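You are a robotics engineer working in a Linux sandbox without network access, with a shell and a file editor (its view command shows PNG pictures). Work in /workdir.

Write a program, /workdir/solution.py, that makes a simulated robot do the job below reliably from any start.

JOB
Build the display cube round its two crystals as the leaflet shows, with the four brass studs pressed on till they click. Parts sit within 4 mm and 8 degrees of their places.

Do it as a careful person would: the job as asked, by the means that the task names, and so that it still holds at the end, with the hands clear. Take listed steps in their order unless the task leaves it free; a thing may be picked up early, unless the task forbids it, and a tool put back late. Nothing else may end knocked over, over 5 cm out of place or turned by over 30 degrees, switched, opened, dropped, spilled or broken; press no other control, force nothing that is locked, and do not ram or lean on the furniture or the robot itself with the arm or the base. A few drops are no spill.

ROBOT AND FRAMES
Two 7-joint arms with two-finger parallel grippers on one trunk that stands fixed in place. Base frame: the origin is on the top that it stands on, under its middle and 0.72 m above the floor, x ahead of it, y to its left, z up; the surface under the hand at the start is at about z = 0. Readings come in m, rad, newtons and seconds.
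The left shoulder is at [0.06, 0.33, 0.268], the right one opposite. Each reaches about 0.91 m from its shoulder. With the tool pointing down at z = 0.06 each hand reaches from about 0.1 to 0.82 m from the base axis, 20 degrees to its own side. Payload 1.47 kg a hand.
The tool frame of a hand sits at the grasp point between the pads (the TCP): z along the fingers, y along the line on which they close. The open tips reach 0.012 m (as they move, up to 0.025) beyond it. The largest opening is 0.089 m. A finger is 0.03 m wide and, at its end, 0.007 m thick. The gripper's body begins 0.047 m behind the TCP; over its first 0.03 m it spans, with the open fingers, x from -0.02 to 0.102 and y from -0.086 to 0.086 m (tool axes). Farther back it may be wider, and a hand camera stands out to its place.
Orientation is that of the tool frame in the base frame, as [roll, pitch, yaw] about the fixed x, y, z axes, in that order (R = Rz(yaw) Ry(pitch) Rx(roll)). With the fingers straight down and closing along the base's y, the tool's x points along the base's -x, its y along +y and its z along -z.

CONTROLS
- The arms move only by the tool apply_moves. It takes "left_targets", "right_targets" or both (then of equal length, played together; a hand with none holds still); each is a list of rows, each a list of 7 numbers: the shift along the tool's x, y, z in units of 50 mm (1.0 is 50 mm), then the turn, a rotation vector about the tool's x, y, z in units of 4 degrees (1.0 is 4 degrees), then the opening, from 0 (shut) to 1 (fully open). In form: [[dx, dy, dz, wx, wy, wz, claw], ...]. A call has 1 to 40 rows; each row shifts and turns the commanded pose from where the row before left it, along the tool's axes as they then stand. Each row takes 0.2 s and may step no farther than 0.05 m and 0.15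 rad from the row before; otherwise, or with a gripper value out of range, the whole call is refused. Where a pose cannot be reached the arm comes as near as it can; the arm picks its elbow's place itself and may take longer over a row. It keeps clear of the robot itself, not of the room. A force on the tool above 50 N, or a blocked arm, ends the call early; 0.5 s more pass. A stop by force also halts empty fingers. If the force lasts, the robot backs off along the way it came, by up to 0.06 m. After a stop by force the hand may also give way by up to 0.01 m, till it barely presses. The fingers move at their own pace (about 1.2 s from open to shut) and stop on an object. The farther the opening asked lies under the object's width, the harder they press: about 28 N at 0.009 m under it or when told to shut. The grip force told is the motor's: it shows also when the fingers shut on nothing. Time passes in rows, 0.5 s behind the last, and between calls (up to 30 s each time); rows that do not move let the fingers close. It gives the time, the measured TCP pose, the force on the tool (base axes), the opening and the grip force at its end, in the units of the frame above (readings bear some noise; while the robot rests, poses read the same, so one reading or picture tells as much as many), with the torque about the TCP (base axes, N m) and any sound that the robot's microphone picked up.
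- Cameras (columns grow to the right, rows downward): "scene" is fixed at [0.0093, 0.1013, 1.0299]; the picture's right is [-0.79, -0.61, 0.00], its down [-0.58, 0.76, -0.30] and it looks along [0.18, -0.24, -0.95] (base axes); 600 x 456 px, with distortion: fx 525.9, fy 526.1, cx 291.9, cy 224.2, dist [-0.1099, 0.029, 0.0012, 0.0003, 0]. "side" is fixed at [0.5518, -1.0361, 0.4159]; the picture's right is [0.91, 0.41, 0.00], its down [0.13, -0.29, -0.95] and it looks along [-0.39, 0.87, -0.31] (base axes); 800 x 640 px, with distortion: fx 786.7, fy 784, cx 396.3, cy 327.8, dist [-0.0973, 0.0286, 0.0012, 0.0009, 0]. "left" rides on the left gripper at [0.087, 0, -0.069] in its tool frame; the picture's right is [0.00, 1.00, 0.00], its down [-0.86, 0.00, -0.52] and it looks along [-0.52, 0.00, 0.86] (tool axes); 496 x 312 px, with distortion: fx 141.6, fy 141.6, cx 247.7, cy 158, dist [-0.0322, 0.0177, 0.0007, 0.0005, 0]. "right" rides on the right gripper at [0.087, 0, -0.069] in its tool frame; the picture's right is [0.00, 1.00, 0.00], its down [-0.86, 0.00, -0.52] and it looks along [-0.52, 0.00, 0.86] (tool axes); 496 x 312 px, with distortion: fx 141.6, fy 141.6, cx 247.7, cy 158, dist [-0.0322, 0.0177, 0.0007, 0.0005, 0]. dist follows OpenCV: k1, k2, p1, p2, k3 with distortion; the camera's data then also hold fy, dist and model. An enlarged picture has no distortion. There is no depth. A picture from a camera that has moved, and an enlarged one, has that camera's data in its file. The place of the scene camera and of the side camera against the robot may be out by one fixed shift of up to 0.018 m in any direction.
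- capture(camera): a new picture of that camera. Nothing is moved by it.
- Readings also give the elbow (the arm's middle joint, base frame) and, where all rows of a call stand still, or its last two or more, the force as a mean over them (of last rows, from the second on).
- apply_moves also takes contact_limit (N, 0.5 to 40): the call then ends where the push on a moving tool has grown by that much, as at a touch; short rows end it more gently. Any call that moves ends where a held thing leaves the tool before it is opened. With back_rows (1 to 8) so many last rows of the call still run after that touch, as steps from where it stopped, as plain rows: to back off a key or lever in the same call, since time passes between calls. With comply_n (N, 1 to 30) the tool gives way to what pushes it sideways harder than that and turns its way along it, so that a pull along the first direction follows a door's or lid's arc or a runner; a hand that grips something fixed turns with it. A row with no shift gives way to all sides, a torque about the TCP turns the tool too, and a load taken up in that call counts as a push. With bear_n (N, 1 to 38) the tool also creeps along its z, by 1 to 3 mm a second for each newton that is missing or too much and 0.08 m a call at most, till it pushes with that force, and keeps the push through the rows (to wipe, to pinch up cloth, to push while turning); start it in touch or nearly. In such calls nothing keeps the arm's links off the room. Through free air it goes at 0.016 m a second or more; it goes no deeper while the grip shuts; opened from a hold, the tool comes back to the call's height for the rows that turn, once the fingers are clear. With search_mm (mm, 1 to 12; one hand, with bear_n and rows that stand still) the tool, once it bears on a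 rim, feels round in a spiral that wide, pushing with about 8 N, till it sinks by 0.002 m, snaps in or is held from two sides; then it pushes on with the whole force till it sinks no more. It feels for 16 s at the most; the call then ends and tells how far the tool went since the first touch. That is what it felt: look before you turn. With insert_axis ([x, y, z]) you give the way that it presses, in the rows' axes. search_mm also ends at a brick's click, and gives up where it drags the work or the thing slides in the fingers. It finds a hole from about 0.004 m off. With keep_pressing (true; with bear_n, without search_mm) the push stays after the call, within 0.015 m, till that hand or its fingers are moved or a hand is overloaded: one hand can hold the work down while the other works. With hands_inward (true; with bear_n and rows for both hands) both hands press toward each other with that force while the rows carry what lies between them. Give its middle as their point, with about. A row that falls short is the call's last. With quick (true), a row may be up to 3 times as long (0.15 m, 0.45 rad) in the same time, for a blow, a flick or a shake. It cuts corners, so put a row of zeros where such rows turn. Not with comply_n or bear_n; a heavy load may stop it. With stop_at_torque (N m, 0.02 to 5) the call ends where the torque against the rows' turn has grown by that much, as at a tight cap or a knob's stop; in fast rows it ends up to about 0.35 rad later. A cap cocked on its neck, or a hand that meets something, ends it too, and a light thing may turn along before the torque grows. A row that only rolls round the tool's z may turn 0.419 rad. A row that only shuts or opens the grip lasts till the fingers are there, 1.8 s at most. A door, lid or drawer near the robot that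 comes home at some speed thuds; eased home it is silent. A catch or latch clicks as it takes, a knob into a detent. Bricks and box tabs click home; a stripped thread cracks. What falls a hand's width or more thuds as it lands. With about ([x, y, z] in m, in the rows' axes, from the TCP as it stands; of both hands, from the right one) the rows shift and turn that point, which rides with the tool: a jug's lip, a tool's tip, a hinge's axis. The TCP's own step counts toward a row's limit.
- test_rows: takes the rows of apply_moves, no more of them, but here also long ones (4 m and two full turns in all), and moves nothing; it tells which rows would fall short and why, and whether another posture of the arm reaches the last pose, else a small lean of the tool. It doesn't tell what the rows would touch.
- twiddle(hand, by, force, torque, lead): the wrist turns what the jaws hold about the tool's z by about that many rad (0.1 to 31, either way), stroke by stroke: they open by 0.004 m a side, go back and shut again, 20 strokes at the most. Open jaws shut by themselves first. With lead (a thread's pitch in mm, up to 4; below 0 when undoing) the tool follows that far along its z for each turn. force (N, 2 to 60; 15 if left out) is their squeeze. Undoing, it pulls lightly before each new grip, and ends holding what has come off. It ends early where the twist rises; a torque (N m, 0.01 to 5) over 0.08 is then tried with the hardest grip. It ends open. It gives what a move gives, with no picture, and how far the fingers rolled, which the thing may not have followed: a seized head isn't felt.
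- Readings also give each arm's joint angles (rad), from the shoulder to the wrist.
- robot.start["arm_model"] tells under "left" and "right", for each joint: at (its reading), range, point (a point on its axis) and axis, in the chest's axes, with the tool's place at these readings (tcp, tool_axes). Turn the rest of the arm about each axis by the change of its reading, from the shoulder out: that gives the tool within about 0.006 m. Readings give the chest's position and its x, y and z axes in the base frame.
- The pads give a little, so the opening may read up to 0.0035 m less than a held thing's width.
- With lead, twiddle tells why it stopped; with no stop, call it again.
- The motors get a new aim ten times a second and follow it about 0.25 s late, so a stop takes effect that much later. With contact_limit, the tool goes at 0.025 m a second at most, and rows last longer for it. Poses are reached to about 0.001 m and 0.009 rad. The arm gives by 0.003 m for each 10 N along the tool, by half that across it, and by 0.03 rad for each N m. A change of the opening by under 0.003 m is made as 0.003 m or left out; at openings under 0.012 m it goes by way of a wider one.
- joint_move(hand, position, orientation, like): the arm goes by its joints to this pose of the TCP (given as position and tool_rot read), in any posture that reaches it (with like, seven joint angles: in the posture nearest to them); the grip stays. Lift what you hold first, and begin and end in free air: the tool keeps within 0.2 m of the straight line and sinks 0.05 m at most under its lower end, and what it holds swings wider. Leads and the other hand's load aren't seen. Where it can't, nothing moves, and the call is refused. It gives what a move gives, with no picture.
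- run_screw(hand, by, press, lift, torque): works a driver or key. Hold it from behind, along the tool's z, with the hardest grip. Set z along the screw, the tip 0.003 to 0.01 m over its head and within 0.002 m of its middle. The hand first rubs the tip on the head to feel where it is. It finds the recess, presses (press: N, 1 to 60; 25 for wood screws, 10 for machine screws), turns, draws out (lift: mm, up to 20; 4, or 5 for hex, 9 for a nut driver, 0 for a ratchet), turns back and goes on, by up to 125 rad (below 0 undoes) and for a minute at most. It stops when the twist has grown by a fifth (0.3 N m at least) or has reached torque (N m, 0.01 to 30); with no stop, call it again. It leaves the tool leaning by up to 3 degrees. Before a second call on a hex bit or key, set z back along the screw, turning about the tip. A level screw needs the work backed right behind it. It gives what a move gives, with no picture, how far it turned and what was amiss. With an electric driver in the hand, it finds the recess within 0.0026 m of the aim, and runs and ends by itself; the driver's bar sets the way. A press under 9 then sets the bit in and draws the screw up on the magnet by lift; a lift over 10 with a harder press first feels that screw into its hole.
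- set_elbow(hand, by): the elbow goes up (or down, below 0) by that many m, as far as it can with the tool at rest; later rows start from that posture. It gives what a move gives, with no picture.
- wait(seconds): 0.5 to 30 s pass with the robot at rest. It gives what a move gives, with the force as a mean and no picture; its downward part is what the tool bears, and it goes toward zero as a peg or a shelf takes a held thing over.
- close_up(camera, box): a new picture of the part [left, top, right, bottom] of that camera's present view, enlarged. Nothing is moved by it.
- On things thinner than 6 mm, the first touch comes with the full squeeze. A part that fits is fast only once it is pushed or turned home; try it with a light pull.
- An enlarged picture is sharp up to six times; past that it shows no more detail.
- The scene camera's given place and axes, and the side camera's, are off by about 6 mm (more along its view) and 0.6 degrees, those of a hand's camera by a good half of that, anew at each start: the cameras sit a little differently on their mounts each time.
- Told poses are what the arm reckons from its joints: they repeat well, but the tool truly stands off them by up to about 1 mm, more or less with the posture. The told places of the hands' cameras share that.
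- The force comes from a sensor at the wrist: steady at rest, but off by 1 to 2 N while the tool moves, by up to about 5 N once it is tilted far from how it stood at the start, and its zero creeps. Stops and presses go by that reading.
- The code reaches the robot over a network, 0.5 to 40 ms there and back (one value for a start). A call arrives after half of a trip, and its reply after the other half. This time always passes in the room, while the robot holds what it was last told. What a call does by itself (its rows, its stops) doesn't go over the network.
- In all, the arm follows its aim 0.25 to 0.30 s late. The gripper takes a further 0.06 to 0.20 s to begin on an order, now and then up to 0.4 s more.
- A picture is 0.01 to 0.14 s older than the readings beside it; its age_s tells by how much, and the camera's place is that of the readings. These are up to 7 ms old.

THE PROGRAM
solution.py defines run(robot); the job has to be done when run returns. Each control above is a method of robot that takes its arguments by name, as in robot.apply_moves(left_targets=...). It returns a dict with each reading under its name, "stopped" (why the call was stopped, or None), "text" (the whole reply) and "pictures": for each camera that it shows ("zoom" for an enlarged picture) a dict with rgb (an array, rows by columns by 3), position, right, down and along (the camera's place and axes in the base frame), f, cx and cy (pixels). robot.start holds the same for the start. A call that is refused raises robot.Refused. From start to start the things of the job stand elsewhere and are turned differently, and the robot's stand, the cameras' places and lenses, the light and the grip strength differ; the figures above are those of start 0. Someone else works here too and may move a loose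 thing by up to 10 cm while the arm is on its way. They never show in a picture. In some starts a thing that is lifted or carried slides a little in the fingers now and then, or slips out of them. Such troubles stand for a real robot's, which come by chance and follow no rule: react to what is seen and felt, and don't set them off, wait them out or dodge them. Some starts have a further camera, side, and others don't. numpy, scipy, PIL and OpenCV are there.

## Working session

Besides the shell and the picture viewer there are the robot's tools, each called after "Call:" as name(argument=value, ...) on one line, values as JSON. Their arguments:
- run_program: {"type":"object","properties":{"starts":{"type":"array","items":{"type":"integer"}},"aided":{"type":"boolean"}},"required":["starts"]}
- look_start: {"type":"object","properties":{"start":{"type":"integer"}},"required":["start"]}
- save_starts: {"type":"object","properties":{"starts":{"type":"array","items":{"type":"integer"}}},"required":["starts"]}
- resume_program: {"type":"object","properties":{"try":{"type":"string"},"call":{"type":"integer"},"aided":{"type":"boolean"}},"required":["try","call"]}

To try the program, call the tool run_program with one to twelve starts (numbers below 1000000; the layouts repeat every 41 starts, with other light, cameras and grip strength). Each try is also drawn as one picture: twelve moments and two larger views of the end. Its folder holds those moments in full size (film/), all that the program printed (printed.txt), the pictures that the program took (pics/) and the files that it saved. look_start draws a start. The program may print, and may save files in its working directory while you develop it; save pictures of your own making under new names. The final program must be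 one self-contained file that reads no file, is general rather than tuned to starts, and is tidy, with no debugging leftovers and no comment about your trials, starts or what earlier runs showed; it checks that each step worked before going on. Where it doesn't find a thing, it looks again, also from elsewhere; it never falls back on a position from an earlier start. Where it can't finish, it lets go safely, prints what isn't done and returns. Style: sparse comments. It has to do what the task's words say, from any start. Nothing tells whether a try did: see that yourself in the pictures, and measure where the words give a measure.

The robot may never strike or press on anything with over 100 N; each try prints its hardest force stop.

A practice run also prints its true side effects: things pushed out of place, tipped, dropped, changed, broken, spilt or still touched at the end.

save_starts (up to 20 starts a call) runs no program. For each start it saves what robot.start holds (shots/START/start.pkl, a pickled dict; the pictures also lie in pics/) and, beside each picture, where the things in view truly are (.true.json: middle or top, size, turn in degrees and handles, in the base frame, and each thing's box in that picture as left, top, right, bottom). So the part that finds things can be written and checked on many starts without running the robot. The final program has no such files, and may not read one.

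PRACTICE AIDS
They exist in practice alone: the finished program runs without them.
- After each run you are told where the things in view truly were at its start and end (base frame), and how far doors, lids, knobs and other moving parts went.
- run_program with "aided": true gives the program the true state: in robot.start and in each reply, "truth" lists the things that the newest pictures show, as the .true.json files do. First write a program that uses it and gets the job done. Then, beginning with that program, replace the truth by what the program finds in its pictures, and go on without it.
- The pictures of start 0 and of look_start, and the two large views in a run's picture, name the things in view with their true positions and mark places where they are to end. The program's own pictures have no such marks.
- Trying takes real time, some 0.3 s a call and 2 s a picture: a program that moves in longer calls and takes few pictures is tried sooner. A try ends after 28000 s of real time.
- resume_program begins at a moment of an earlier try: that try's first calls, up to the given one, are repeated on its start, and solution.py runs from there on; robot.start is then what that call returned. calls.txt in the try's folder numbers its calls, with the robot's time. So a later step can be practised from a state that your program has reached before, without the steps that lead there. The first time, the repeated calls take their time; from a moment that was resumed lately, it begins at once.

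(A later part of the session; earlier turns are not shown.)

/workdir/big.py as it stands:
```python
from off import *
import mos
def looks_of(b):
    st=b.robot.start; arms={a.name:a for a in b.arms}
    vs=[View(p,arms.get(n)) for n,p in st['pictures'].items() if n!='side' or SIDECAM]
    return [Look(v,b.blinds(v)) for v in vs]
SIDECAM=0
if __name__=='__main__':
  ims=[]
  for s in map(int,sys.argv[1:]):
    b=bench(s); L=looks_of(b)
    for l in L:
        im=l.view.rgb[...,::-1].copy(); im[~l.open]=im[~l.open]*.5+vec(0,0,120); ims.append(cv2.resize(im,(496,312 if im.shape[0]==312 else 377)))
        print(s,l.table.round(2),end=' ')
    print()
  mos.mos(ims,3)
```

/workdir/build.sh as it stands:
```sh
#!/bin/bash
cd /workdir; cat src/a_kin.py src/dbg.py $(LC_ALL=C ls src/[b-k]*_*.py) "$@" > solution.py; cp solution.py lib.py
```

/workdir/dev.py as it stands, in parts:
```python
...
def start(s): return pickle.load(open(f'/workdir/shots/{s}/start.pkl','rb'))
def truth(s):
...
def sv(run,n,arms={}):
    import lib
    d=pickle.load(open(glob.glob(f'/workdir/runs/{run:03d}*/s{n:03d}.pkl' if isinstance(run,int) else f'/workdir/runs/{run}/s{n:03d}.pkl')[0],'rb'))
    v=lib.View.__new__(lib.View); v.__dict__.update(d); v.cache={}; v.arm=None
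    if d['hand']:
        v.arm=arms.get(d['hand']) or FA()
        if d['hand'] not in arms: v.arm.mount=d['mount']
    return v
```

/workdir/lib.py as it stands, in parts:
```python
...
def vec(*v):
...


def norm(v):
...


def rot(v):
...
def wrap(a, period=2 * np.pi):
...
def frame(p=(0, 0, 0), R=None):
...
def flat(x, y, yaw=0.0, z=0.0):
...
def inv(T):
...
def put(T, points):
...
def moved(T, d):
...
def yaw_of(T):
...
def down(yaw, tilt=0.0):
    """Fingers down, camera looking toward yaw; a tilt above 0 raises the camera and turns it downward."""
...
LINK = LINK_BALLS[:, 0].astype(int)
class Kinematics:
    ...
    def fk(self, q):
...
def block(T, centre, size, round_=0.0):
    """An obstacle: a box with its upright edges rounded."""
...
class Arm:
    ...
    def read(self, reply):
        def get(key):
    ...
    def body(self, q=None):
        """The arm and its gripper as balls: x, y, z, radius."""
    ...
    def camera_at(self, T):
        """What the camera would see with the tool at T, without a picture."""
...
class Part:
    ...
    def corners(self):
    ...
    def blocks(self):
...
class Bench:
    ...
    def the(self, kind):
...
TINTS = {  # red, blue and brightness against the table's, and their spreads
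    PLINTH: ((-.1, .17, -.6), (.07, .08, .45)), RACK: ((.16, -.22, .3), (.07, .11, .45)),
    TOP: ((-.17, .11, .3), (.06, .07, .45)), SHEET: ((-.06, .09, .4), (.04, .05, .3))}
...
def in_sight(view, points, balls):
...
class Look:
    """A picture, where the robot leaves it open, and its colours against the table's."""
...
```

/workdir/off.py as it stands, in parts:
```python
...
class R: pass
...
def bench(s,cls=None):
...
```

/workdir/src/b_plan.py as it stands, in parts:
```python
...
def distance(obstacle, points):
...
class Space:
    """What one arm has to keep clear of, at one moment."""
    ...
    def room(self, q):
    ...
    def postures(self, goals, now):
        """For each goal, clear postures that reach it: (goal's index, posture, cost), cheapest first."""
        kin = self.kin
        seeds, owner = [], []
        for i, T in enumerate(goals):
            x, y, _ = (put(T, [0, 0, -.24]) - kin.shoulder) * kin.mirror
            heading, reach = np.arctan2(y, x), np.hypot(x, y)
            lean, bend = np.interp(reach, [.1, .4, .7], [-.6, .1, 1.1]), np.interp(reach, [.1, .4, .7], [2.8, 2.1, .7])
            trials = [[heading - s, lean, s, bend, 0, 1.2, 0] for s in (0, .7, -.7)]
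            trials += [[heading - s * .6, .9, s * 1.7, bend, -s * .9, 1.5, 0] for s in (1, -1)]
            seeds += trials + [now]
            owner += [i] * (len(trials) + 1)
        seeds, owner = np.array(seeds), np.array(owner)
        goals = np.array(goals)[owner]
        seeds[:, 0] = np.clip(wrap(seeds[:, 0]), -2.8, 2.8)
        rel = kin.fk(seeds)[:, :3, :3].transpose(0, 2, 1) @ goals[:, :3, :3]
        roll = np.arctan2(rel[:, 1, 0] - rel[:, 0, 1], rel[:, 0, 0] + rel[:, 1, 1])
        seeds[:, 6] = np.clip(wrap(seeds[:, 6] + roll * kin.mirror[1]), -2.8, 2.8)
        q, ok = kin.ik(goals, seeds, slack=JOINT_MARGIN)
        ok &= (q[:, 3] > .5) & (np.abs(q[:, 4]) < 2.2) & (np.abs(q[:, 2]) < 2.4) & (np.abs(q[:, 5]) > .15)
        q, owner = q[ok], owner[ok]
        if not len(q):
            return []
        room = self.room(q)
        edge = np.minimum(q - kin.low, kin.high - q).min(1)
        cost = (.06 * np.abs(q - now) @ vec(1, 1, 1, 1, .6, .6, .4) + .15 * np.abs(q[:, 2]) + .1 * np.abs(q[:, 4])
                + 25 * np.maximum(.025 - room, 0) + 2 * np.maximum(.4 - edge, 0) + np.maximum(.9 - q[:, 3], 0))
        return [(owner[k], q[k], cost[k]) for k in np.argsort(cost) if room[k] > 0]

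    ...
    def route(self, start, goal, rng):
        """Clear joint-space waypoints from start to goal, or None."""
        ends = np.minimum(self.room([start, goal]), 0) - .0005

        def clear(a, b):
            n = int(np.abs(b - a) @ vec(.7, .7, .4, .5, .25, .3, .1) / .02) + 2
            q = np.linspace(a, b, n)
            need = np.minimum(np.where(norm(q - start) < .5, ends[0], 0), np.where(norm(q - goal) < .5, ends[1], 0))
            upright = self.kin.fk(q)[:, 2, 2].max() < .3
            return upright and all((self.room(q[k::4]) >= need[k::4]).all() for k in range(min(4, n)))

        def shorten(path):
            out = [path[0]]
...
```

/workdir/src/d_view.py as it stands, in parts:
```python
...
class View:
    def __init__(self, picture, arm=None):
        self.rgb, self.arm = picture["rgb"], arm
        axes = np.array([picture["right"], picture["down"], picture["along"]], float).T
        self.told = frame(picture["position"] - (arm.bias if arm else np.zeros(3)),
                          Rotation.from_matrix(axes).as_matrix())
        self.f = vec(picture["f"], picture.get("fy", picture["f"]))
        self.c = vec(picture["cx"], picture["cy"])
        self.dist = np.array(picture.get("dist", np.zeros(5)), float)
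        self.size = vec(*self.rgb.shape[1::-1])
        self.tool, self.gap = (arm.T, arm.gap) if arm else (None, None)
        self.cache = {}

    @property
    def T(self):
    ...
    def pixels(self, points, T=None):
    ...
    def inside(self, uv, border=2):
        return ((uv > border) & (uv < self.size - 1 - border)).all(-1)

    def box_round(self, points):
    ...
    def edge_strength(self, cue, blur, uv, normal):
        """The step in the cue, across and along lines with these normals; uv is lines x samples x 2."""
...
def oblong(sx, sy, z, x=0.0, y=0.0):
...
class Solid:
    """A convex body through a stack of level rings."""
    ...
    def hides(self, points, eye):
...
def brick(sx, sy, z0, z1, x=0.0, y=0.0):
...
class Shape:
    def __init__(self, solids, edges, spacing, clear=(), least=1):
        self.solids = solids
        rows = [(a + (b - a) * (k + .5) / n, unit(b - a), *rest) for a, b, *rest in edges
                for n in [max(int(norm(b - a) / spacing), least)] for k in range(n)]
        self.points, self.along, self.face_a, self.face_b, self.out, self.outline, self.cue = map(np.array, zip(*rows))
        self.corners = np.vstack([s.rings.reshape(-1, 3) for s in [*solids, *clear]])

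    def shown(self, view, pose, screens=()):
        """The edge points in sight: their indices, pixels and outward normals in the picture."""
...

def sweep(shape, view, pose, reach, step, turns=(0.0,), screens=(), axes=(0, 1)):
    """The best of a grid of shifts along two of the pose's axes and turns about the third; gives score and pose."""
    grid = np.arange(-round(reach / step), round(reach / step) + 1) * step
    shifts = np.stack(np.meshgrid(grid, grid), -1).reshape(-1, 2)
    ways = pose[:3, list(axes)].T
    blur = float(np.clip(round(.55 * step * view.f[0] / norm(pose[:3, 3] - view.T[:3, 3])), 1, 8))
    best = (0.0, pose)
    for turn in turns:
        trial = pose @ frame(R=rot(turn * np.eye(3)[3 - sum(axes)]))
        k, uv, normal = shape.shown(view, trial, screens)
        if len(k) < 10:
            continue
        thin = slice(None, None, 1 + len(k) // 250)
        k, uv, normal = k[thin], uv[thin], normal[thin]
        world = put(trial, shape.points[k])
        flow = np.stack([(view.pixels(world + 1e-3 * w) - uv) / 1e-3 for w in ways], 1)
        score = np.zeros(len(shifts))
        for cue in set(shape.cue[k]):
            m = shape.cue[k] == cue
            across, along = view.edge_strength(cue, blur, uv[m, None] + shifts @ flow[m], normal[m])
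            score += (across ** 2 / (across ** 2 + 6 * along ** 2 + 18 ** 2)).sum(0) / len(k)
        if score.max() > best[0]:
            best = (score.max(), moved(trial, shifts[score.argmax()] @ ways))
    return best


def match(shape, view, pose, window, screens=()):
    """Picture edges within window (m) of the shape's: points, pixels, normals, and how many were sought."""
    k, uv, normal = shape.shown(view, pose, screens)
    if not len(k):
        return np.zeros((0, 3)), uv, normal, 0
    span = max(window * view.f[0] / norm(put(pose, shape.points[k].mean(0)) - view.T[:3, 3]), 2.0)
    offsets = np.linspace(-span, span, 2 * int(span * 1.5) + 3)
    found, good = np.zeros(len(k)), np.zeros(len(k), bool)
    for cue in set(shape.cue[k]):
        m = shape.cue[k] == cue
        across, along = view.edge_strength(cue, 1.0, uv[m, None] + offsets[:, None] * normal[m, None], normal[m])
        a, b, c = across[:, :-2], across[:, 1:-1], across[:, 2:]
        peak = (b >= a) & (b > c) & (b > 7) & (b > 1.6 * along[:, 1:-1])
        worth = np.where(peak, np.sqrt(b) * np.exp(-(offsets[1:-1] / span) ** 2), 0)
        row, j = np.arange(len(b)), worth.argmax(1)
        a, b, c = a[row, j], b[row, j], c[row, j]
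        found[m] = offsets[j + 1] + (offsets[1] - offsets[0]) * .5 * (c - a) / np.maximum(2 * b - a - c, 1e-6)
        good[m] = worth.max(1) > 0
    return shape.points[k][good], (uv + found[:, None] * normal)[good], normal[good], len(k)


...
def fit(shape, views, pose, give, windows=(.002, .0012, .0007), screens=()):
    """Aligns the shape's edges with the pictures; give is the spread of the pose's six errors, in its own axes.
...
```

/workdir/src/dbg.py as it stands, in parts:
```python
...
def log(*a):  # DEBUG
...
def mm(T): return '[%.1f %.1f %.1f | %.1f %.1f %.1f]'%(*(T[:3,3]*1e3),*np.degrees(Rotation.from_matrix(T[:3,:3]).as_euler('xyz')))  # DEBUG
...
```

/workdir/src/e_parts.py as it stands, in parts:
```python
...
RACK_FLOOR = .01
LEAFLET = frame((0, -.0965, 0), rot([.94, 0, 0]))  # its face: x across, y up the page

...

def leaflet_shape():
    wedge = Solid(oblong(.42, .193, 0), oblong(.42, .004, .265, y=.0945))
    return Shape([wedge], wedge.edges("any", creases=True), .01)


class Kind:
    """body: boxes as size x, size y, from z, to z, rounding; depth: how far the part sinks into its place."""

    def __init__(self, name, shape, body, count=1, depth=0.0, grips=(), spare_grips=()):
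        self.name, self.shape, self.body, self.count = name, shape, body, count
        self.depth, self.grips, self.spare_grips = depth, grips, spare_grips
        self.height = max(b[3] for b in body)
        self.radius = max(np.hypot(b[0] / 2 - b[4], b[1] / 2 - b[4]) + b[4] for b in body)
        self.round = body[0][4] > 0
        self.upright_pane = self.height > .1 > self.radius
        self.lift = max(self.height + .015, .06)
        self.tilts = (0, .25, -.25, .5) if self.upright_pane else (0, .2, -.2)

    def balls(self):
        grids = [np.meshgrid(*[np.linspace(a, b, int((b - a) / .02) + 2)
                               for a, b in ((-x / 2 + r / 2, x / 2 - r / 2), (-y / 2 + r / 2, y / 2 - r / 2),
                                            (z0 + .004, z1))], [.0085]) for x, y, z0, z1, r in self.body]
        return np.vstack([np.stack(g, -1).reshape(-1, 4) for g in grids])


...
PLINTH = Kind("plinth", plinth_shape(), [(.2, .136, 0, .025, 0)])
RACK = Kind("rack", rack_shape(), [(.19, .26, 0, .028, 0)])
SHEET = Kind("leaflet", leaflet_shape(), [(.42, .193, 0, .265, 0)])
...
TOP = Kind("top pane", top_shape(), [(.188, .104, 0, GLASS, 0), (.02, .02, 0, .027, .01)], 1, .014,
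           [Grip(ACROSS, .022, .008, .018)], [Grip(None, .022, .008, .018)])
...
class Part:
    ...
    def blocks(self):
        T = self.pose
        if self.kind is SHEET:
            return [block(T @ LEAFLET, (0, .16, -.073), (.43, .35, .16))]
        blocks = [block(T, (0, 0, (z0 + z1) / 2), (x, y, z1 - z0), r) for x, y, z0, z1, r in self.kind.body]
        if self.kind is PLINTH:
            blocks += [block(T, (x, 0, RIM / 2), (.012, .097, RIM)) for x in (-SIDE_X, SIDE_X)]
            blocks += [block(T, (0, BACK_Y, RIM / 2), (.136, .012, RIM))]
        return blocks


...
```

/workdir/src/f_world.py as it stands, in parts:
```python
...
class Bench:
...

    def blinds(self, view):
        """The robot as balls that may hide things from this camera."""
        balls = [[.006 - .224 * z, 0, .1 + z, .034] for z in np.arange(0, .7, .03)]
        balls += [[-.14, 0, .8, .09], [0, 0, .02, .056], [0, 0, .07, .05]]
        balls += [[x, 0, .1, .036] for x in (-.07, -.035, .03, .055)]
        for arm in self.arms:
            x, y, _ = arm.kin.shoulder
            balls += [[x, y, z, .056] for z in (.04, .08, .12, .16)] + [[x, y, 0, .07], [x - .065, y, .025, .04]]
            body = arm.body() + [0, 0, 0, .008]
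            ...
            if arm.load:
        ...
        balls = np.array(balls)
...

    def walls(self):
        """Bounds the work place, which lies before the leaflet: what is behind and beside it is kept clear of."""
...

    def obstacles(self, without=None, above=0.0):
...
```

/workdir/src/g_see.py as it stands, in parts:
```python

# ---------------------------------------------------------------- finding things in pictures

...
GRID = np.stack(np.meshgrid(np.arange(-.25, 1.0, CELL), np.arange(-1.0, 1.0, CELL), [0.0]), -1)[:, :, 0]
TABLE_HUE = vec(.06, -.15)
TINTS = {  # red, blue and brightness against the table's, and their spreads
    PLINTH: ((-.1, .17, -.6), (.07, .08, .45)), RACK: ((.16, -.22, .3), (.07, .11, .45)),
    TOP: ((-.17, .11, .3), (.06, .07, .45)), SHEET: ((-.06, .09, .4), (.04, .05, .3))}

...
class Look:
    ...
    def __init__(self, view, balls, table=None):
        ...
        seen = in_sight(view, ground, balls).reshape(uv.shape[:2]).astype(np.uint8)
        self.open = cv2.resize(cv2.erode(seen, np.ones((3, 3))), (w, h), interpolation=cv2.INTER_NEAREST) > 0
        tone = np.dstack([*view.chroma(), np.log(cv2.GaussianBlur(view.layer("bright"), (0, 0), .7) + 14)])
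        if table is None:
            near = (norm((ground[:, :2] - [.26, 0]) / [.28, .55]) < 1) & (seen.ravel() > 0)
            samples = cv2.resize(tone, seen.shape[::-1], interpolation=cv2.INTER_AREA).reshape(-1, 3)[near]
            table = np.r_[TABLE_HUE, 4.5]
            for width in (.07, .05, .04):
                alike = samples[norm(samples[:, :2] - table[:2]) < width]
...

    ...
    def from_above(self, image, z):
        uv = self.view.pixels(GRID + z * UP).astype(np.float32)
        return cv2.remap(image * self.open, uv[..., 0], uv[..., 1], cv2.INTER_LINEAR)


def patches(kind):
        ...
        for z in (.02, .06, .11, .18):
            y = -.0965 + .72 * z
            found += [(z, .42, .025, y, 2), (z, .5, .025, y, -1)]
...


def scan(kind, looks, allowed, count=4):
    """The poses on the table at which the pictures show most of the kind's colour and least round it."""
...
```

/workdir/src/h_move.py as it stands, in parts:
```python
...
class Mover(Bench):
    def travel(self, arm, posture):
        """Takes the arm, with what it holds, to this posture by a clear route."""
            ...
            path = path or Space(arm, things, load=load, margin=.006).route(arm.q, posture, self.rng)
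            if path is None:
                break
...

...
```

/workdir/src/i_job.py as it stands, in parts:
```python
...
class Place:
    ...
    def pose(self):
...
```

View /tmp/m.png

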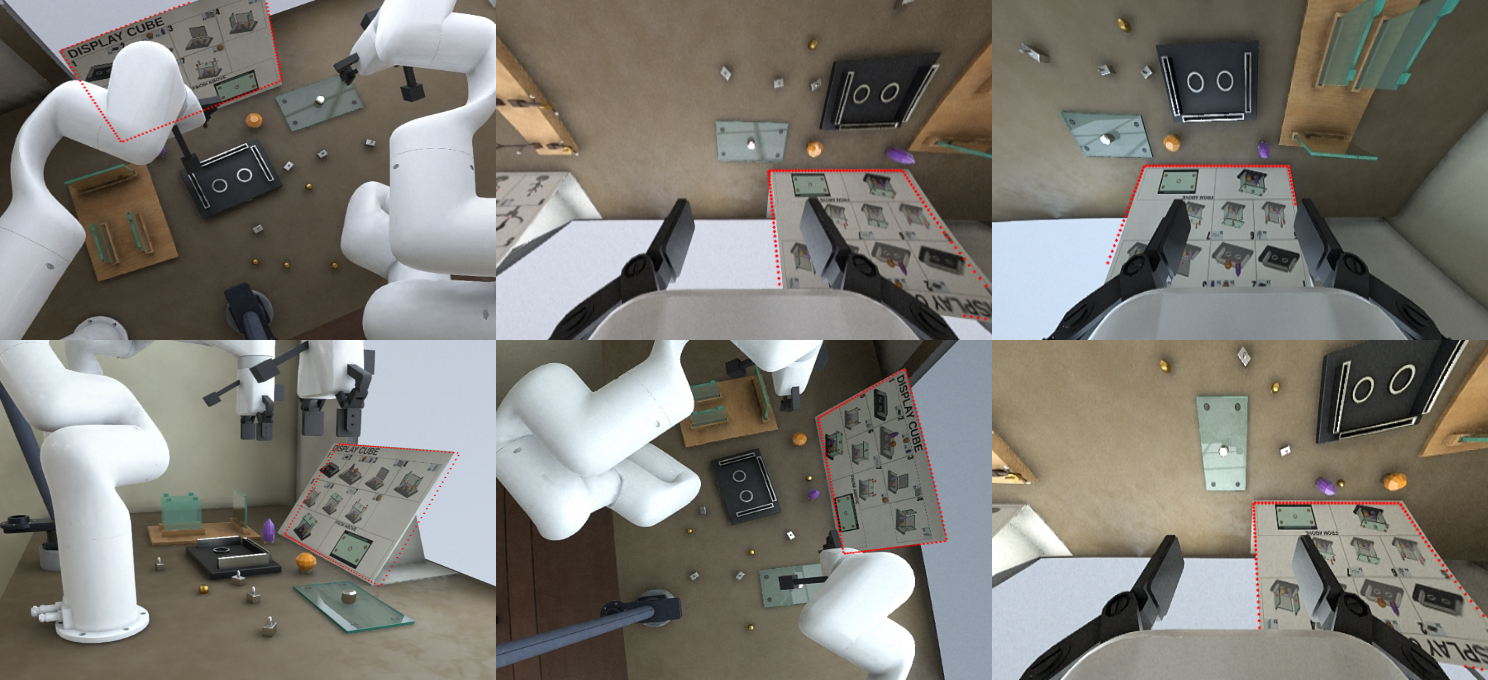

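```bash
cd /workdir && python3 - <<'EOF'
s=open('src/e_parts.py').read()
s=s.replace("LEAFLET = frame((0, -.0965, 0), rot([.94, 0, 0]))","LEAFLET = frame((0, -.0955, 0), rot([1.08, 0, 0]))")
old=s[s.index('def leaflet_shape'):s.index('class Kind')]
s=s.replace(old,'''def leaflet_shape():
    page, normal = put(LEAFLET, oblong(.421, .299, 0, y=.1495)), LEAFLET[:3, 2]
    edges = [(a, b, normal, normal, np.cross(b - a, normal), False, "any") for a, b in zip(page, np.roll(page, -1, 0))]
    return Shape([], edges, .012, [Solid(oblong(.42, .193, 0), oblong(.42, .01, .265, y=.05))])


''')
s=s.replace("return [block(T @ LEAFLET, (0, .16, -.073), (.43, .35, .16))]","return [block(T @ LEAFLET, (0, .14, -.076), (.43, .33, .16))]")
open('src/e_parts.py','w').write(s)
s=open('src/g_see.py').read()
s=s.replace("y = -.0965 + .72 * z","y = put(LEAFLET, [0, z / LEAFLET[2, 1], 0])[1]")
s=s.replace('''        self.open = cv2.resize(cv2.erode(seen, np.ones((3, 3))), (w, h), interpolation=cv2.INTER_NEAREST) > 0
''','''        view.open = cv2.resize(cv2.erode(seen, np.ones((3, 3))), (w, h), interpolation=cv2.INTER_NEAREST) > 0
''').replace("image * self.open","image * self.view.open")
open('src/g_see.py','w').write(s)
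s=open('src/d_view.py').read()
s=s.replace('''        self.cache = {}

    @property''','''        self.open = np.ones(self.rgb.shape[:2], bool)
        self.cache = {}

    @property''')
s=s.replace('''        return ((uv > border) & (uv < self.size - 1 - border)).all(-1)
''','''        u, v = np.moveaxis(np.clip(uv, 0, self.size - 1).astype(int), -1, 0)
        return ((uv > border) & (uv < self.size - 1 - border)).all(-1) & self.open[v, u]
''')
old=s[s.index('def sweep('):s.index('def match(')]
s=s.replace(old,'''def sweep(shape, views, pose, reach, step, turns=(0.0,), screens=(), axes=(0, 1)):
    """The best of a grid of shifts along two of the pose's axes and turns about the third; gives score and pose."""
    grids = [np.arange(-round(r / step), round(r / step) + 1) * step for r in np.broadcast_to(reach, 2)]
    shifts = np.stack(np.meshgrid(*grids), -1).reshape(-1, 2) @ pose[:3, list(axes)].T
    best = (0.0, pose)
    for turn in turns:
        trial = pose @ frame(R=rot(turn * np.eye(3)[3 - sum(axes)]))
        score, count = np.zeros(len(shifts)), np.zeros(len(shifts))
        for view in views:
            k, _, normal = shape.shown(view, trial, screens)
            stride = 1 + len(k) // 130
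            k, normal = k[::stride], normal[::stride]
            blur = float(np.clip(round(.55 * step * view.f[0] / norm(pose[:3, 3] - view.T[:3, 3])), 1, 8))
            for cue in set(shape.cue[k]):
                m = shape.cue[k] == cue
                uv = view.pixels(put(trial, shape.points[k[m]])[:, None] + shifts)
                across, along = view.edge_strength(cue, blur, uv, normal[m])
                seen = stride * view.inside(uv)
                score += (seen * across ** 2 / (across ** 2 + 6 * along ** 2 + 18 ** 2)).sum(0)
                count += seen.sum(0)
        score /= np.maximum(count, max(.8 * count.max(), 12))
        if score.max() > best[0]:
            best = (score.max(), moved(trial, shifts[score.argmax()]))
    return best


''')
open('src/d_view.py','w').write(s)
import re
for f in ('src/h_move.py','src/i_job.py'):
    s=open(f).read(); s=re.sub(r'sweep\((\S+), view,',r'sweep(\1, [view],',s); open(f,'w').write(s)
s=open('dev.py').read().replace("v.cache={}; v.arm=None","v.cache={}; v.arm=None; v.open=d.get('open',np.ones(v.rgb.shape[:2],bool))"); open('dev.py','w').write(s)
EOF
./build.sh; sed -i 's/~l.open/~l.view.open/g' big.py; cat > big2.py <<'EOF'
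from big import *
for s in map(int,sys.argv[1:]):
    b=bench(s); t0=time.time(); L=looks_of(b); out=[]; V=[l.view for l in L]
    for k in (PLINTH,SHEET,RACK,TOP):
        allowed=norm((GRID[...,:2]-[.3,0])/[.4,.8])<1
        f=scan(k,L,allowed); T=b.the(k).pose; p=f[0][1]
        if k is SHEET: sc,p=sweep(k.shape,V,p,(.14,.03),.01,np.radians(np.arange(-8,9,2)))
        else: sc,p=sweep(k.shape,V,p,.04,.005,np.radians([a+c for a in(-6,-3,0,3,6) for c in ((0,180) if k is PLINTH else (0,))]))
        p,q=fit(k.shape,V,p,(.01,.01,1e-5,1e-5,1e-5,.05),(.008,.005))
        out.append('%s %.2f %.2f %.2f %3.0f %4.0f'%(k.name[:2],f[0][0],sc,q,norm(p[:2,3]-T[:2,3])*1e3,np.degrees(wrap(yaw_of(p)-yaw_of(T),2*np.pi if k is PLINTH else np.pi))))
        if k is SHEET and not [t for t in truth(s) if t['name']=='display cube leaflet']: out[-1]+=str(p[:2,3].round(2))
    print('%2d'%s,' | '.join(out),'%.0fs'%(time.time()-t0),flush=True)
EOF
python3 big2.py $(seq 0 39)
```

```text
 0 pl 0.61 0.44 0.62  11    1 | le 0.59 0.66 0.46   9   -1 | ra 0.68 0.29 0.53   4   -1 | to 0.72 0.22 0.46  14   -1 2s
 1 pl 0.66 0.44 0.60  18    1 | le 0.59 0.68 0.46  99    0[0.59 0.1 ] | ra 0.42 0.22 0.45   4   -0 | to 0.69 0.25 0.58   4    2 2s
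 2 pl 0.68 0.43 0.59   9   -2 | le 0.55 0.76 0.72   2    0 | ra 0.57 0.25 0.43  14   -1 | to 0.69 0.27 0.65   4    0 2s
 3 pl 0.55 0.31 0.41   6   -0 | le 0.47 0.62 0.48   4   -0[0.6 0.2] | ra 0.52 0.18 0.36  11    1 | to 0.65 0.20 0.32   4   -1 2s
 4 pl 0.71 0.40 0.61   7   -0 | le 0.49 0.68 0.74   5    1 | ra 0.46 0.30 0.61   5   -2 | to 0.71 0.26 0.52  10   -0 2s
 5 pl 0.57 0.35 0.50   1   -0 | le 0.47 0.52 0.49  15   -0 | ra 0.45 0.22 0.36  12   -0 | to 0.70 0.24 0.55   4    0 2s
 6 pl 0.52 0.36 0.48   9    1 | le 0.29 0.22 0.27 139   15[ 0.58 -0.06] | ra 0.47 0.23 0.80  21    1 | to 0.66 0.28 0.49  17    1 2s
 7 pl 0.68 0.42 0.58   8   -0 | le 0.60 0.70 0.72   3   -0 | ra 0.40 0.20 0.42   6   -2 | to 0.76 0.29 0.58   5    0 2s
 8 pl 0.56 0.45 0.83   6    0 | le 0.49 0.66 0.55   4    0 | ra 0.59 0.28 0.50   1   -0 | to 0.78 0.29 0.44   1    2 2s
 9 pl 0.75 0.48 0.61  12   -0 | le 0.62 0.60 0.61   9    1 | ra 0.58 0.28 0.45  12    0 | to 0.80 0.21 0.46  11    1 2s
10 pl 0.56 0.37 0.57  26    1 | le 0.50 0.56 0.62  13   -1[0.6  0.01] | ra 0.53 0.20 0.24   8    0 | to 0.64 0.22 0.42  24    0 2s
11 pl 0.51 0.41 0.53   6   -1 | le 0.57 0.70 0.87   4    0 | ra 0.43 0.26 0.61   8   -1 | to 0.84 0.39 0.79   0    0 2s
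12 pl 0.61 0.45 0.59   1    0 | le 0.62 0.62 0.52  15    0 | ra 0.47 0.27 0.65  31    0 | to 0.73 0.24 0.48   2    0 2s
13 pl 0.62 0.38 0.52   2    1 | le 0.63 0.67 0.68   8    2 | ra 0.51 0.19 0.43   4    0 | to 0.74 0.32 0.61  18   -0 2s
14 pl 0.69 0.37 0.61   6    0 | le 0.60 0.67 0.44   7    1 | ra 0.45 0.22 0.35   4    0 | to 0.70 0.21 0.41   8    0 2s
15 pl 0.56 0.39 0.58  20   -1 | le 0.51 0.56 0.65 102    0[0.59 0.3 ] | ra 0.52 0.17 0.53  22    0 | to 0.57 0.17 0.40   7    0 2s
16 pl 0.69 0.37 0.45   8    2 | le 0.55 0.64 0.69   4   -0[0.59 0.1 ] | ra 0.44 0.16 0.33  25   -1 | to 0.67 0.25 0.56   6    1 2s
17 pl 0.64 0.43 0.62   2   -0 | le 0.55 0.71 0.80  10   -0 | ra 0.55 0.34 0.47  11   -0 | to 0.64 0.21 0.48   3   -1 2s
18 pl 0.61 0.36 0.56  25   -0 | le 0.58 0.52 0.44 121   -2[0.6  0.42] | ra 0.44 0.17 0.36   6    1 | to 0.69 0.27 0.63   1    0 2s
19 pl 0.51 0.26 0.59  17   -0 | le 0.57 0.61 0.52   5   -0 | ra 0.39 0.21 0.31  31   -0 | to 0.70 0.19 0.39   6   -0 2s
20 pl 0.57 0.45 0.53   2    0 | le 0.53 0.55 0.53  23   -0[ 0.6  -0.12] | ra 0.51 0.21 0.50  21   -0 | to 0.64 0.21 0.39   7    1 2s
21 pl 0.70 0.47 0.84  13    0 | le 0.55 0.68 0.73   9   -1 | ra 0.66 0.24 0.99  14    1 | to 0.72 0.20 0.49   1    0 2s
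22 pl 0.63 0.38 0.51   5    0 | le 0.51 0.68 0.70   7    2 | ra 0.47 0.21 0.51   2    0 | to 0.64 0.21 0.42   1   -0 2s
23 pl 0.69 0.46 0.69   2   -0 | le 0.62 0.64 0.53   4    1 | ra 0.40 0.29 0.65   3   -1 | to 0.74 0.24 0.46   5    0 2s
24 pl 0.47 0.24 0.71  23    0 | le 0.61 0.55 0.42  64    4[0.58 0.26] | ra 0.39 0.22 0.40  51    0 | to 0.66 0.22 0.33  11    1 2s
25 pl 0.44 0.35 0.50   4   -0 | le 0.56 0.65 0.50   1   -0 | ra 0.42 0.17 0.78   3   -0 | to 0.73 0.27 0.56   2   -0 2s
26 pl 0.62 0.36 0.51  12    3 | le 0.56 0.48 0.49   6   -1 | ra 0.47 0.20 0.38  31    0 | to 0.56 0.19 0.37  10    0 2s
27 pl 0.61 0.41 0.58   5    0 | le 0.54 0.58 0.66   5    0 | ra 0.49 0.23 0.49  10   -0 | to 0.73 0.24 0.52   8    0 2s
28 pl 0.76 0.50 0.62  13    0 | le 0.61 0.80 0.89   2    0 | ra 0.52 0.24 0.48   5    1 | to 0.79 0.27 0.57   4    1 2s
29 pl 0.64 0.46 0.60   2    0 | le 0.57 0.69 0.60   5   -2 | ra 0.54 0.23 0.43  11    0 | to 0.65 0.24 0.54   3    1 2s
30 pl 0.70 0.48 0.67   6   -1 | le 0.63 0.75 0.81  98   -0[0.6 0.1] | ra 0.45 0.29 0.52   8   -0 | to 0.77 0.26 0.50  11   -1 2s
31 pl 0.67 0.39 0.43  19    0 | le 0.57 0.58 0.47   5    2 | ra 0.51 0.21 0.42   7    0 | to 0.65 0.19 0.37   2    0 2s
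32 pl 0.64 0.35 0.46   4   -1 | le 0.61 0.70 0.59   1    2 | ra 0.34 0.31 0.89  35   -0 | to 0.66 0.22 0.44   2    0 2s
33 pl 0.74 0.35 0.49   3   -1 | le 0.58 0.56 0.53  17   -0 | ra 0.51 0.29 0.63   6   -0 | to 0.78 0.25 0.59   2   -0 2s
34 pl 0.53 0.36 0.49   5   -1 | le 0.45 0.57 0.63   4   -1[ 0.59 -0.  ] | ra 0.46 0.20 0.62   5   -0 | to 0.59 0.21 0.33   3   -0 2s
35 pl 0.67 0.35 0.47   3   -1 | le 0.55 0.54 0.50   6   -0 | ra 0.60 0.20 0.34  23   -1 | to 0.70 0.25 0.41  20    1 2s
36 pl 0.60 0.40 0.54   8    1 | le 0.59 0.58 0.44   3   -0 | ra 0.42 0.21 0.43  26  -90 | to 0.69 0.31 0.65   7    0 2s
37 pl 0.64 0.36 0.51   4   -0 | le 0.52 0.57 0.47   7    1 | ra 0.47 0.41 0.63  31   -0 | to 0.74 0.23 0.44   5   -0 2s
38 pl 0.65 0.35 0.49  15    0 | le 0.55 0.69 0.57   2   -1 | ra 0.49 0.24 0.29   8   -1 | to 0.78 0.26 0.50   2   -0 2s
39 pl 0.75 0.43 0.65  18   -1 | le 0.59 0.61 0.38   5    4 | ra 0.53 0.27 0.59  16   -0 | to 0.61 0.17 0.34  26   -1 2s
```

```bash
cd /workdir && cat > /tmp/l.py <<'EOF'
import sys; sys.path.insert(0,'/workdir')
from big import *
allowed=norm((GRID[...,:2]-[.3,0])/[.4,.8])<1
for s in (6,34,26,3,10,5,8):
    b=bench(s); L=looks_of(b); V=[l.view for l in L]
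    if s==6: b.the(SHEET).pose=flat(.586,-.018,np.radians(-92))
    T=b.the(SHEET).pose; P=put(T@LEAFLET,np.random.rand(500,3)*[.4,.28,0]-[.2,0,0])
    for l in L:
        uv=l.view.pixels(P); uv=uv[l.view.inside(uv)].astype(int)
        if len(uv)>20: print(s,np.median(l.tone[uv[:,1],uv[:,0]],0).round(2),end=' ')
    print()
    for tint in (lib.TINTS[SHEET],((-.04,.07,.35),(.06,.08,.3))):
        old=lib.TINTS[SHEET]; lib.TINTS[SHEET]=tint
        for sc,p in scan(SHEET,L,allowed,3):
            s2,p2=sweep(SHEET.shape,V,p,(.12,.04),.01,np.radians(np.arange(-10,11,2.5)))
            print('   %.2f %3.0f -> %.2f %3.0f'%(sc,norm(p[:2,3]-T[:2,3])*1e3,s2,norm(p2[:2,3]-T[:2,3])*1e3),end='')
        print(); lib.TINTS[SHEET]=old
EOF
python3 /tmp/l.py
```

```text
6 [-0.07  0.1   0.32] 6 [-0.08  0.12  0.24] 6 [-0.01  0.01  0.09] 
   0.29 188 -> 0.23  74   0.29 137 -> 0.64  18   0.28 152 -> 0.38 193
   0.25 102 -> 0.66  13   0.25 153 -> 0.47  34   0.23 193 -> 0.23 137
34 [-0.07  0.1   0.38] 34 [-0.08  0.12  0.2 ] 34 [-0.08  0.12  0.3 ] 
   0.45  21 -> 0.57   2   0.39  54 -> 0.58   4   0.35  52 -> 0.56  20
   0.35  17 -> 0.56   7   0.32 226 -> 0.37 310   0.31 182 -> 0.32 253
26 [-0.08  0.11  0.23] 26 [-0.08  0.11  0.17] 26 [-0.07  0.11  0.29] 
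   0.56  11 -> 0.48  10   0.48  50 -> 0.53   6   0.46  51 -> 0.51  10
   0.48  11 -> 0.48  10   0.43  50 -> 0.53   1   0.39  51 -> 0.53   3
3 [-0.08  0.12  0.24] 3 [-0.08  0.12  0.22] 3 [-0.08  0.11  0.33] 
   0.47   6 -> 0.62   4   0.42  50 -> 0.55  10   0.40 237 -> 0.27 353
   0.39 701 -> 0.21 606   0.39   5 -> 0.53  10   0.36 694 -> 0.31 596
10 [-0.07  0.09  0.23] 10 [-0.07  0.11  0.13] 10 [-0.07  0.09  0.31] 
   0.50  12 -> 0.56  11   0.46 244 -> 0.32 356   0.45  64 -> 0.50  16
   0.42  12 -> 0.56  11   0.40  64 -> 0.50  16   0.38  56 -> 0.55  15
5 [-0.07  0.11  0.04] 5 [-0.07  0.11  0.2 ] 5 [-0.08  0.12  0.35] 
   0.47   4 -> 0.52  12   0.43  54 -> 0.52  13   0.41  46 -> 0.51  13
   0.40   4 -> 0.52  12   0.39 712 -> 0.09 597   0.38  54 -> 0.52  13
8 [-0.08  0.12  0.59] 8 [-0.07  0.11  0.32] 8 [-0.07  0.1   0.36] 
   0.49   6 -> 0.66   4   0.40  50 -> 0.75   1   0.40  54 -> 0.72   4
   0.38   8 -> 0.66   6   0.32  56 -> 0.74   2   0.31 105 -> 0.51  11
```

```bash
cd /workdir && python3 - <<'EOF'
s=open('src/g_see.py').read()
s=s.replace("[.26, 0]) / [.28, .55])","[.22, 0]) / [.24, .6])").replace('''            table = np.r_[TABLE_HUE, 4.5]
            for width in (.07, .05, .04):''','''            table = np.median(np.vstack([samples, TABLE]), 0)
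            for width in (.07, .05, .04):''').replace("TABLE_HUE = vec(.06, -.15)","TABLE = vec(.06, -.15, 4.7)").replace("SHEET: ((-.06, .09, .4), (.04, .05, .3))","SHEET: ((-.075, .11, .28), (.04, .05, .3))")
open('src/g_see.py','w').write(s)
EOF
./build.sh; cat > /tmp/l.py <<'EOF'
import sys; sys.path.insert(0,'/workdir')
from big import *
import big; big.SIDECAM=1
allowed=norm((GRID[...,:2]-[.3,0])/[.4,.8])<1
A=[]
for s in range(40):
    b=bench(s); L=looks_of(b); V=[l.view for l in L]
    sc,T=scan(SHEET,L[:3],allowed,1)[0]
    s2,T2=sweep(SHEET.shape,V[:3],T,(.12,.04),.01,np.radians(np.arange(-10,11,2.5)))
    if s2<.5 or norm(T[:2,3]-T2[:2,3])>.025: print(s,sc,s2,T[:2,3],T2[:2,3])
    P=put(T2@LEAFLET,np.random.rand(500,3)*[.4,.28,0]-[.2,0,0])
    for l in L:
        uv=l.view.pixels(P); uv=uv[l.view.inside(uv)].astype(int)
        if len(uv)>20:
            m=np.median(l.tone[uv[:,1],uv[:,0]],0); A.append(m)
            if norm(m[:2]-[-.075,.11])>.04: print('  ',s,list(b.robot.start['pictures'])[L.index(l)],m,l.table)
print(np.mean(A,0),np.std(A,0))
EOF
python3 /tmp/l.py
```

```text
   4 side [-0.0314  0.0205 -0.0166] [ 0.0246 -0.0751  5.215 ]
   6 side [-0.0498  0.0598  0.014 ] [ 0.0939 -0.1639  4.9104]
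   13 side [-0.0467  0.0544  0.1947] [ 0.0635 -0.1758  4.6802]
15 0.5732913 0.4985962833490836 [0.585 0.295] [0.595  0.2959]
   15 left [-0.1335  0.0356  0.1401] [ 0.0394 -0.1198  4.7398]
   15 side [-0.0571  0.07    0.2484] [ 0.0413 -0.1038  4.8686]
   18 left [-0.0514  0.0676  0.1967] [ 0.0493 -0.1236  4.8615]
   18 side [-0.0493  0.066   0.1388] [ 0.0447 -0.1126  4.9919]
   24 side [-0.0498  0.0658  0.1162] [ 0.0593 -0.1191  5.1342]
   36 side [-0.0347  0.0468  0.1403] [ 0.1004 -0.1333  5.042 ]
[-0.0739  0.1064  0.2808] [0.0095 0.0174 0.0957]
```

```bash
cd /workdir && python3 - <<'EOF'
s=open('src/b_plan.py').read()
s=s.replace('''        ends = np.minimum(self.room([start, goal]), 0) - .0005
''','''        ends = np.minimum(self.room([start, goal]), 0) - .0005
        lowest = min(self.kin.fk([start, goal])[:, 2, 3].min() - .015, .2)
''').replace('''            upright = self.kin.fk(q)[:, 2, 2].max() < .3
            return upright and all(''','''            T = self.kin.fk(q)
            if T[:, 2, 2].max() > .3 or T[:, 2, 3].min() < lowest:
                return False
            return all(''')
s=s.replace("ok &= (q[:, 3] > .5) &","ok &= (q[:, 3] > .5) & (q[:, 3] < 2.8) &")
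open('src/b_plan.py','w').write(s)
s=open('src/f_world.py').read()
old=s[s.index('    def blinds('):s.index('    def walls(')]
s=s.replace(old,'''    def blinds(self, view, posture=None):
        """The robot as balls that may hide things from this camera."""
        balls = [[.006 - .224 * z, 0, .1 + z, .034] for z in np.arange(0, .7, .03)]
        balls += [[-.14, 0, .8, .09], [0, 0, .02, .056], [0, 0, .07, .05]]
        balls += [[x, 0, .1, .036] for x in (-.07, -.035, .03, .055)]
        for arm in self.arms:
            x, y, _ = arm.kin.shoulder
            balls += [[x, y, z, .056] for z in (.04, .08, .12, .16)] + [[x, y, 0, .07], [x - .065, y, .025, .04]]
            balls += list((arm.body(posture)[:len(LINK)] if arm is view.arm else arm.body()) + [0, 0, 0, .008])
            if arm.load:
                load, T = arm.load.part.kind.balls(), view.tool if arm is view.arm else arm.T
                balls += list(np.c_[put(T @ arm.load.pose, load[:, :3]), load[:, 3] + .005])
        balls = np.array(balls)
        return balls[norm(balls[:, :3] - view.T[:3, 3]) > balls[:, 3] + .01]

''')
open('src/f_world.py','w').write(s)
EOF
mv src/hh_find.py src/old_stub.py
cat > src/hh_find.py <<'EOF'


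# ---------------------------------------------------------------- looking round

class Finder(Mover):
    def look(self, view, table=None):
        return Look(view, self.blinds(view), table)

    def first_look(self):
        """Finds the leaflet, which marks out the work place."""
        looks = [self.look(View(self.robot.start["pictures"][a.name], a)) for a in self.arms]
        looks.append(self.look(View(self.robot.start["pictures"]["scene"])))
        ahead = norm((GRID[..., :2] - [.3, 0]) / [.4, .8]) < 1
        plinth = scan(PLINTH, looks, ahead, 1)[0][1]
        found = [sweep(SHEET.shape, [look.view for look in looks], pose, (.1, .03), .01, np.radians(range(-8, 9, 2)))
                 for _, pose in scan(SHEET, looks, ahead & (norm(GRID - plinth[:3, 3]) < .6), 3)]
        self.parts.append(Part(SHEET, max(found, key=lambda f: f[0])[1]))

    def in_view(self, view, cells, posture=None):
        """Which of these places on the table the camera shows well."""
        eye = view.T[:3, 3]
        seen = view.inside(view.pixels(cells), 8) & (norm(cells - eye) < 1.6 * eye[2])
        seen &= in_sight(view, cells, self.blinds(view, posture) + [0, 0, 0, .012])
        for part in self.parts:
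            if part.kind.height > .06 and not any(arm.load and arm.load.part is part for arm in self.arms):
                seen &= ~part.kind.shape.bulk.hides(put(inv(part.pose), cells), put(inv(part.pose), eye))
        return seen

    def next_outlook(self, cells, wanted):
        """The arm and posture whose camera shows most of what is wanted."""
        sheet, best = self.the(SHEET).pose, (0.0, None, None)
        for arm in self.arms:
            spots = [put(sheet, [x, y, .38]) for x in np.arange(-.3, .5, .13) for y in (-.24, -.36, -.48, -.6)]
            spots = [p for p in spots if .18 < norm(p[:2] - arm.kin.shoulder[:2]) < .56]
            turns = [down(yaw_of(sheet) + k * np.pi / 2, .8) for k in range(4)]
            goals = [frame(p - R @ arm.eye[:3, 3], R) for p in spots for R in turns]
            tried = set()
            for i, q, cost in self.space(arm, .02).postures(goals, arm.q):
                if i not in tried:
                    tried.add(i)
                    gain = wanted @ self.in_view(arm.camera_at(goals[i]), cells, q) / (1.5 + cost)
                    best = max(best, (gain, arm, q), key=lambda b: b[0])
        return best[1:]

    def look_round(self):
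        """Pictures of the work place, from one outlook after another."""
        x, y = np.meshgrid(np.arange(-.42, .56, .025), np.arange(-.68, -.04, .025))
        cells = put(self.the(SHEET).pose, np.c_[x.ravel(), y.ravel(), np.full(x.size, .005)])
        cells = cells[np.min([distance(b, cells) for b in self.stand + self.the(SHEET).blocks()], 0) > 0]
        wanted = np.where(cells[:, 0] > -.02, 1.0, .2)
        for _ in range(8):
            arm, posture = self.next_outlook(cells, wanted)
            self.travel(arm, posture)
            whole = self.look(arm.view())
            seen = self.in_view(whole.view, cells)
            uv, looks = whole.view.pixels(cells), []
            size = whole.view.size * .36
            for corner in np.stack(np.meshgrid(*[[0, .32, .64]] * 2), -1).reshape(-1, 2) * whole.view.size:
                inside = seen & ((uv > corner + 2) & (uv < corner + size - 2)).all(1)
                if wanted @ inside > .03 * (wanted @ seen):
                    looks.append(self.look(arm.view([*map(float, corner), *map(float, corner + size)]), whole.table))
                    wanted[inside] *= .15
                    log("  tile", corner, inside.sum())  # DEBUG
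            log("outlook", arm.name, mm(whole.view.T), len(looks), (wanted > .5).sum(), arm.reply["time"])  # DEBUG
            yield whole, looks
EOF
python3 - <<'EOF'
s=open('/workdir/src/h_move.py').read()
old=s[s.index('    def travel('):s.index('            if path is None:')]
s=s.replace(old,'''    def space(self, arm, margin):
        load = None
        if arm.load:
            load = arm.load.part.kind.balls()
            load[:, :3] = put(arm.load.pose, load[:, :3])
        return Space(arm, self.obstacles(arm.load and arm.load.part), load=load, margin=margin)

    def travel(self, arm, posture):
        """Takes the arm, with what it holds, to this posture by a clear route."""
        for _ in range(4):
            path = (self.space(arm, .012).route(arm.q, posture, self.rng)
                    or self.space(arm, .006).route(arm.q, posture, self.rng))
''')
open('/workdir/src/h_move.py','w').write(s)
s=open('/workdir/src/d_view.py').read()
s=s.replace('''        self.corners = np.vstack([s.rings.reshape(-1, 3) for s in [*solids, *clear]])
''','''        self.corners = np.vstack([s.rings.reshape(-1, 3) for s in [*solids, *clear]])
        self.bulk = brick(*np.ptp(self.corners, axis=0)[:2], 0, self.corners[:, 2].max()) if solids else clear[0]
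''')
open('/workdir/src/d_view.py','w').write(s)
s=open('/workdir/src/dbg.py').read()
s+='''def keep(name,looks):  # DEBUG
    import pickle  # DEBUG
    pickle.dump([({k:v for k,v in l.view.__dict__.items() if k not in('cache','arm')},l.view.arm and l.view.arm.name,l.table) for l in looks],open(name+'.pkl','wb'))  # DEBUG
'''
open('/workdir/src/dbg.py','w').write(s)
EOF
cat > src/t5.py <<'EOF'

def run(robot):
    import time
    f=Finder(robot); t=time.process_time(); f.first_look(); log(mm(f.the(SHEET).pose),time.process_time()-t)
    for n,(whole,looks) in enumerate(f.look_round()):
        keep('look%d'%n,[whole]+looks); log(time.process_time()-t)
        if n==3: break
EOF
./build.sh src/t5.py; cat > /tmp/l.py <<'EOF'
import sys; sys.path.insert(0,'/workdir')
from big import *
r=R(); r.start=start(0); f=Finder(r); t=time.time(); f.first_look(); print(time.time()-t)
x, y = np.meshgrid(np.arange(-.42, .56, .025), np.arange(-.68, -.04, .025))
cells = put(f.the(SHEET).pose, np.c_[x.ravel(), y.ravel(), np.full(x.size, .005)])
a,q=f.next_outlook(cells,np.ones(len(cells))); print(a.name,q,mm(a.kin.fk(q)),time.time()-t)
EOF
python3 /tmp/l.py
```

```text
1.4521057605743408
left [ 0.1376  0.6715  0.8177  1.3049  0.1637  1.8456 -2.1778] [351.3 -60.2 269.1 | -180.0 -45.8 -180.0] 1.8231253623962402
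```

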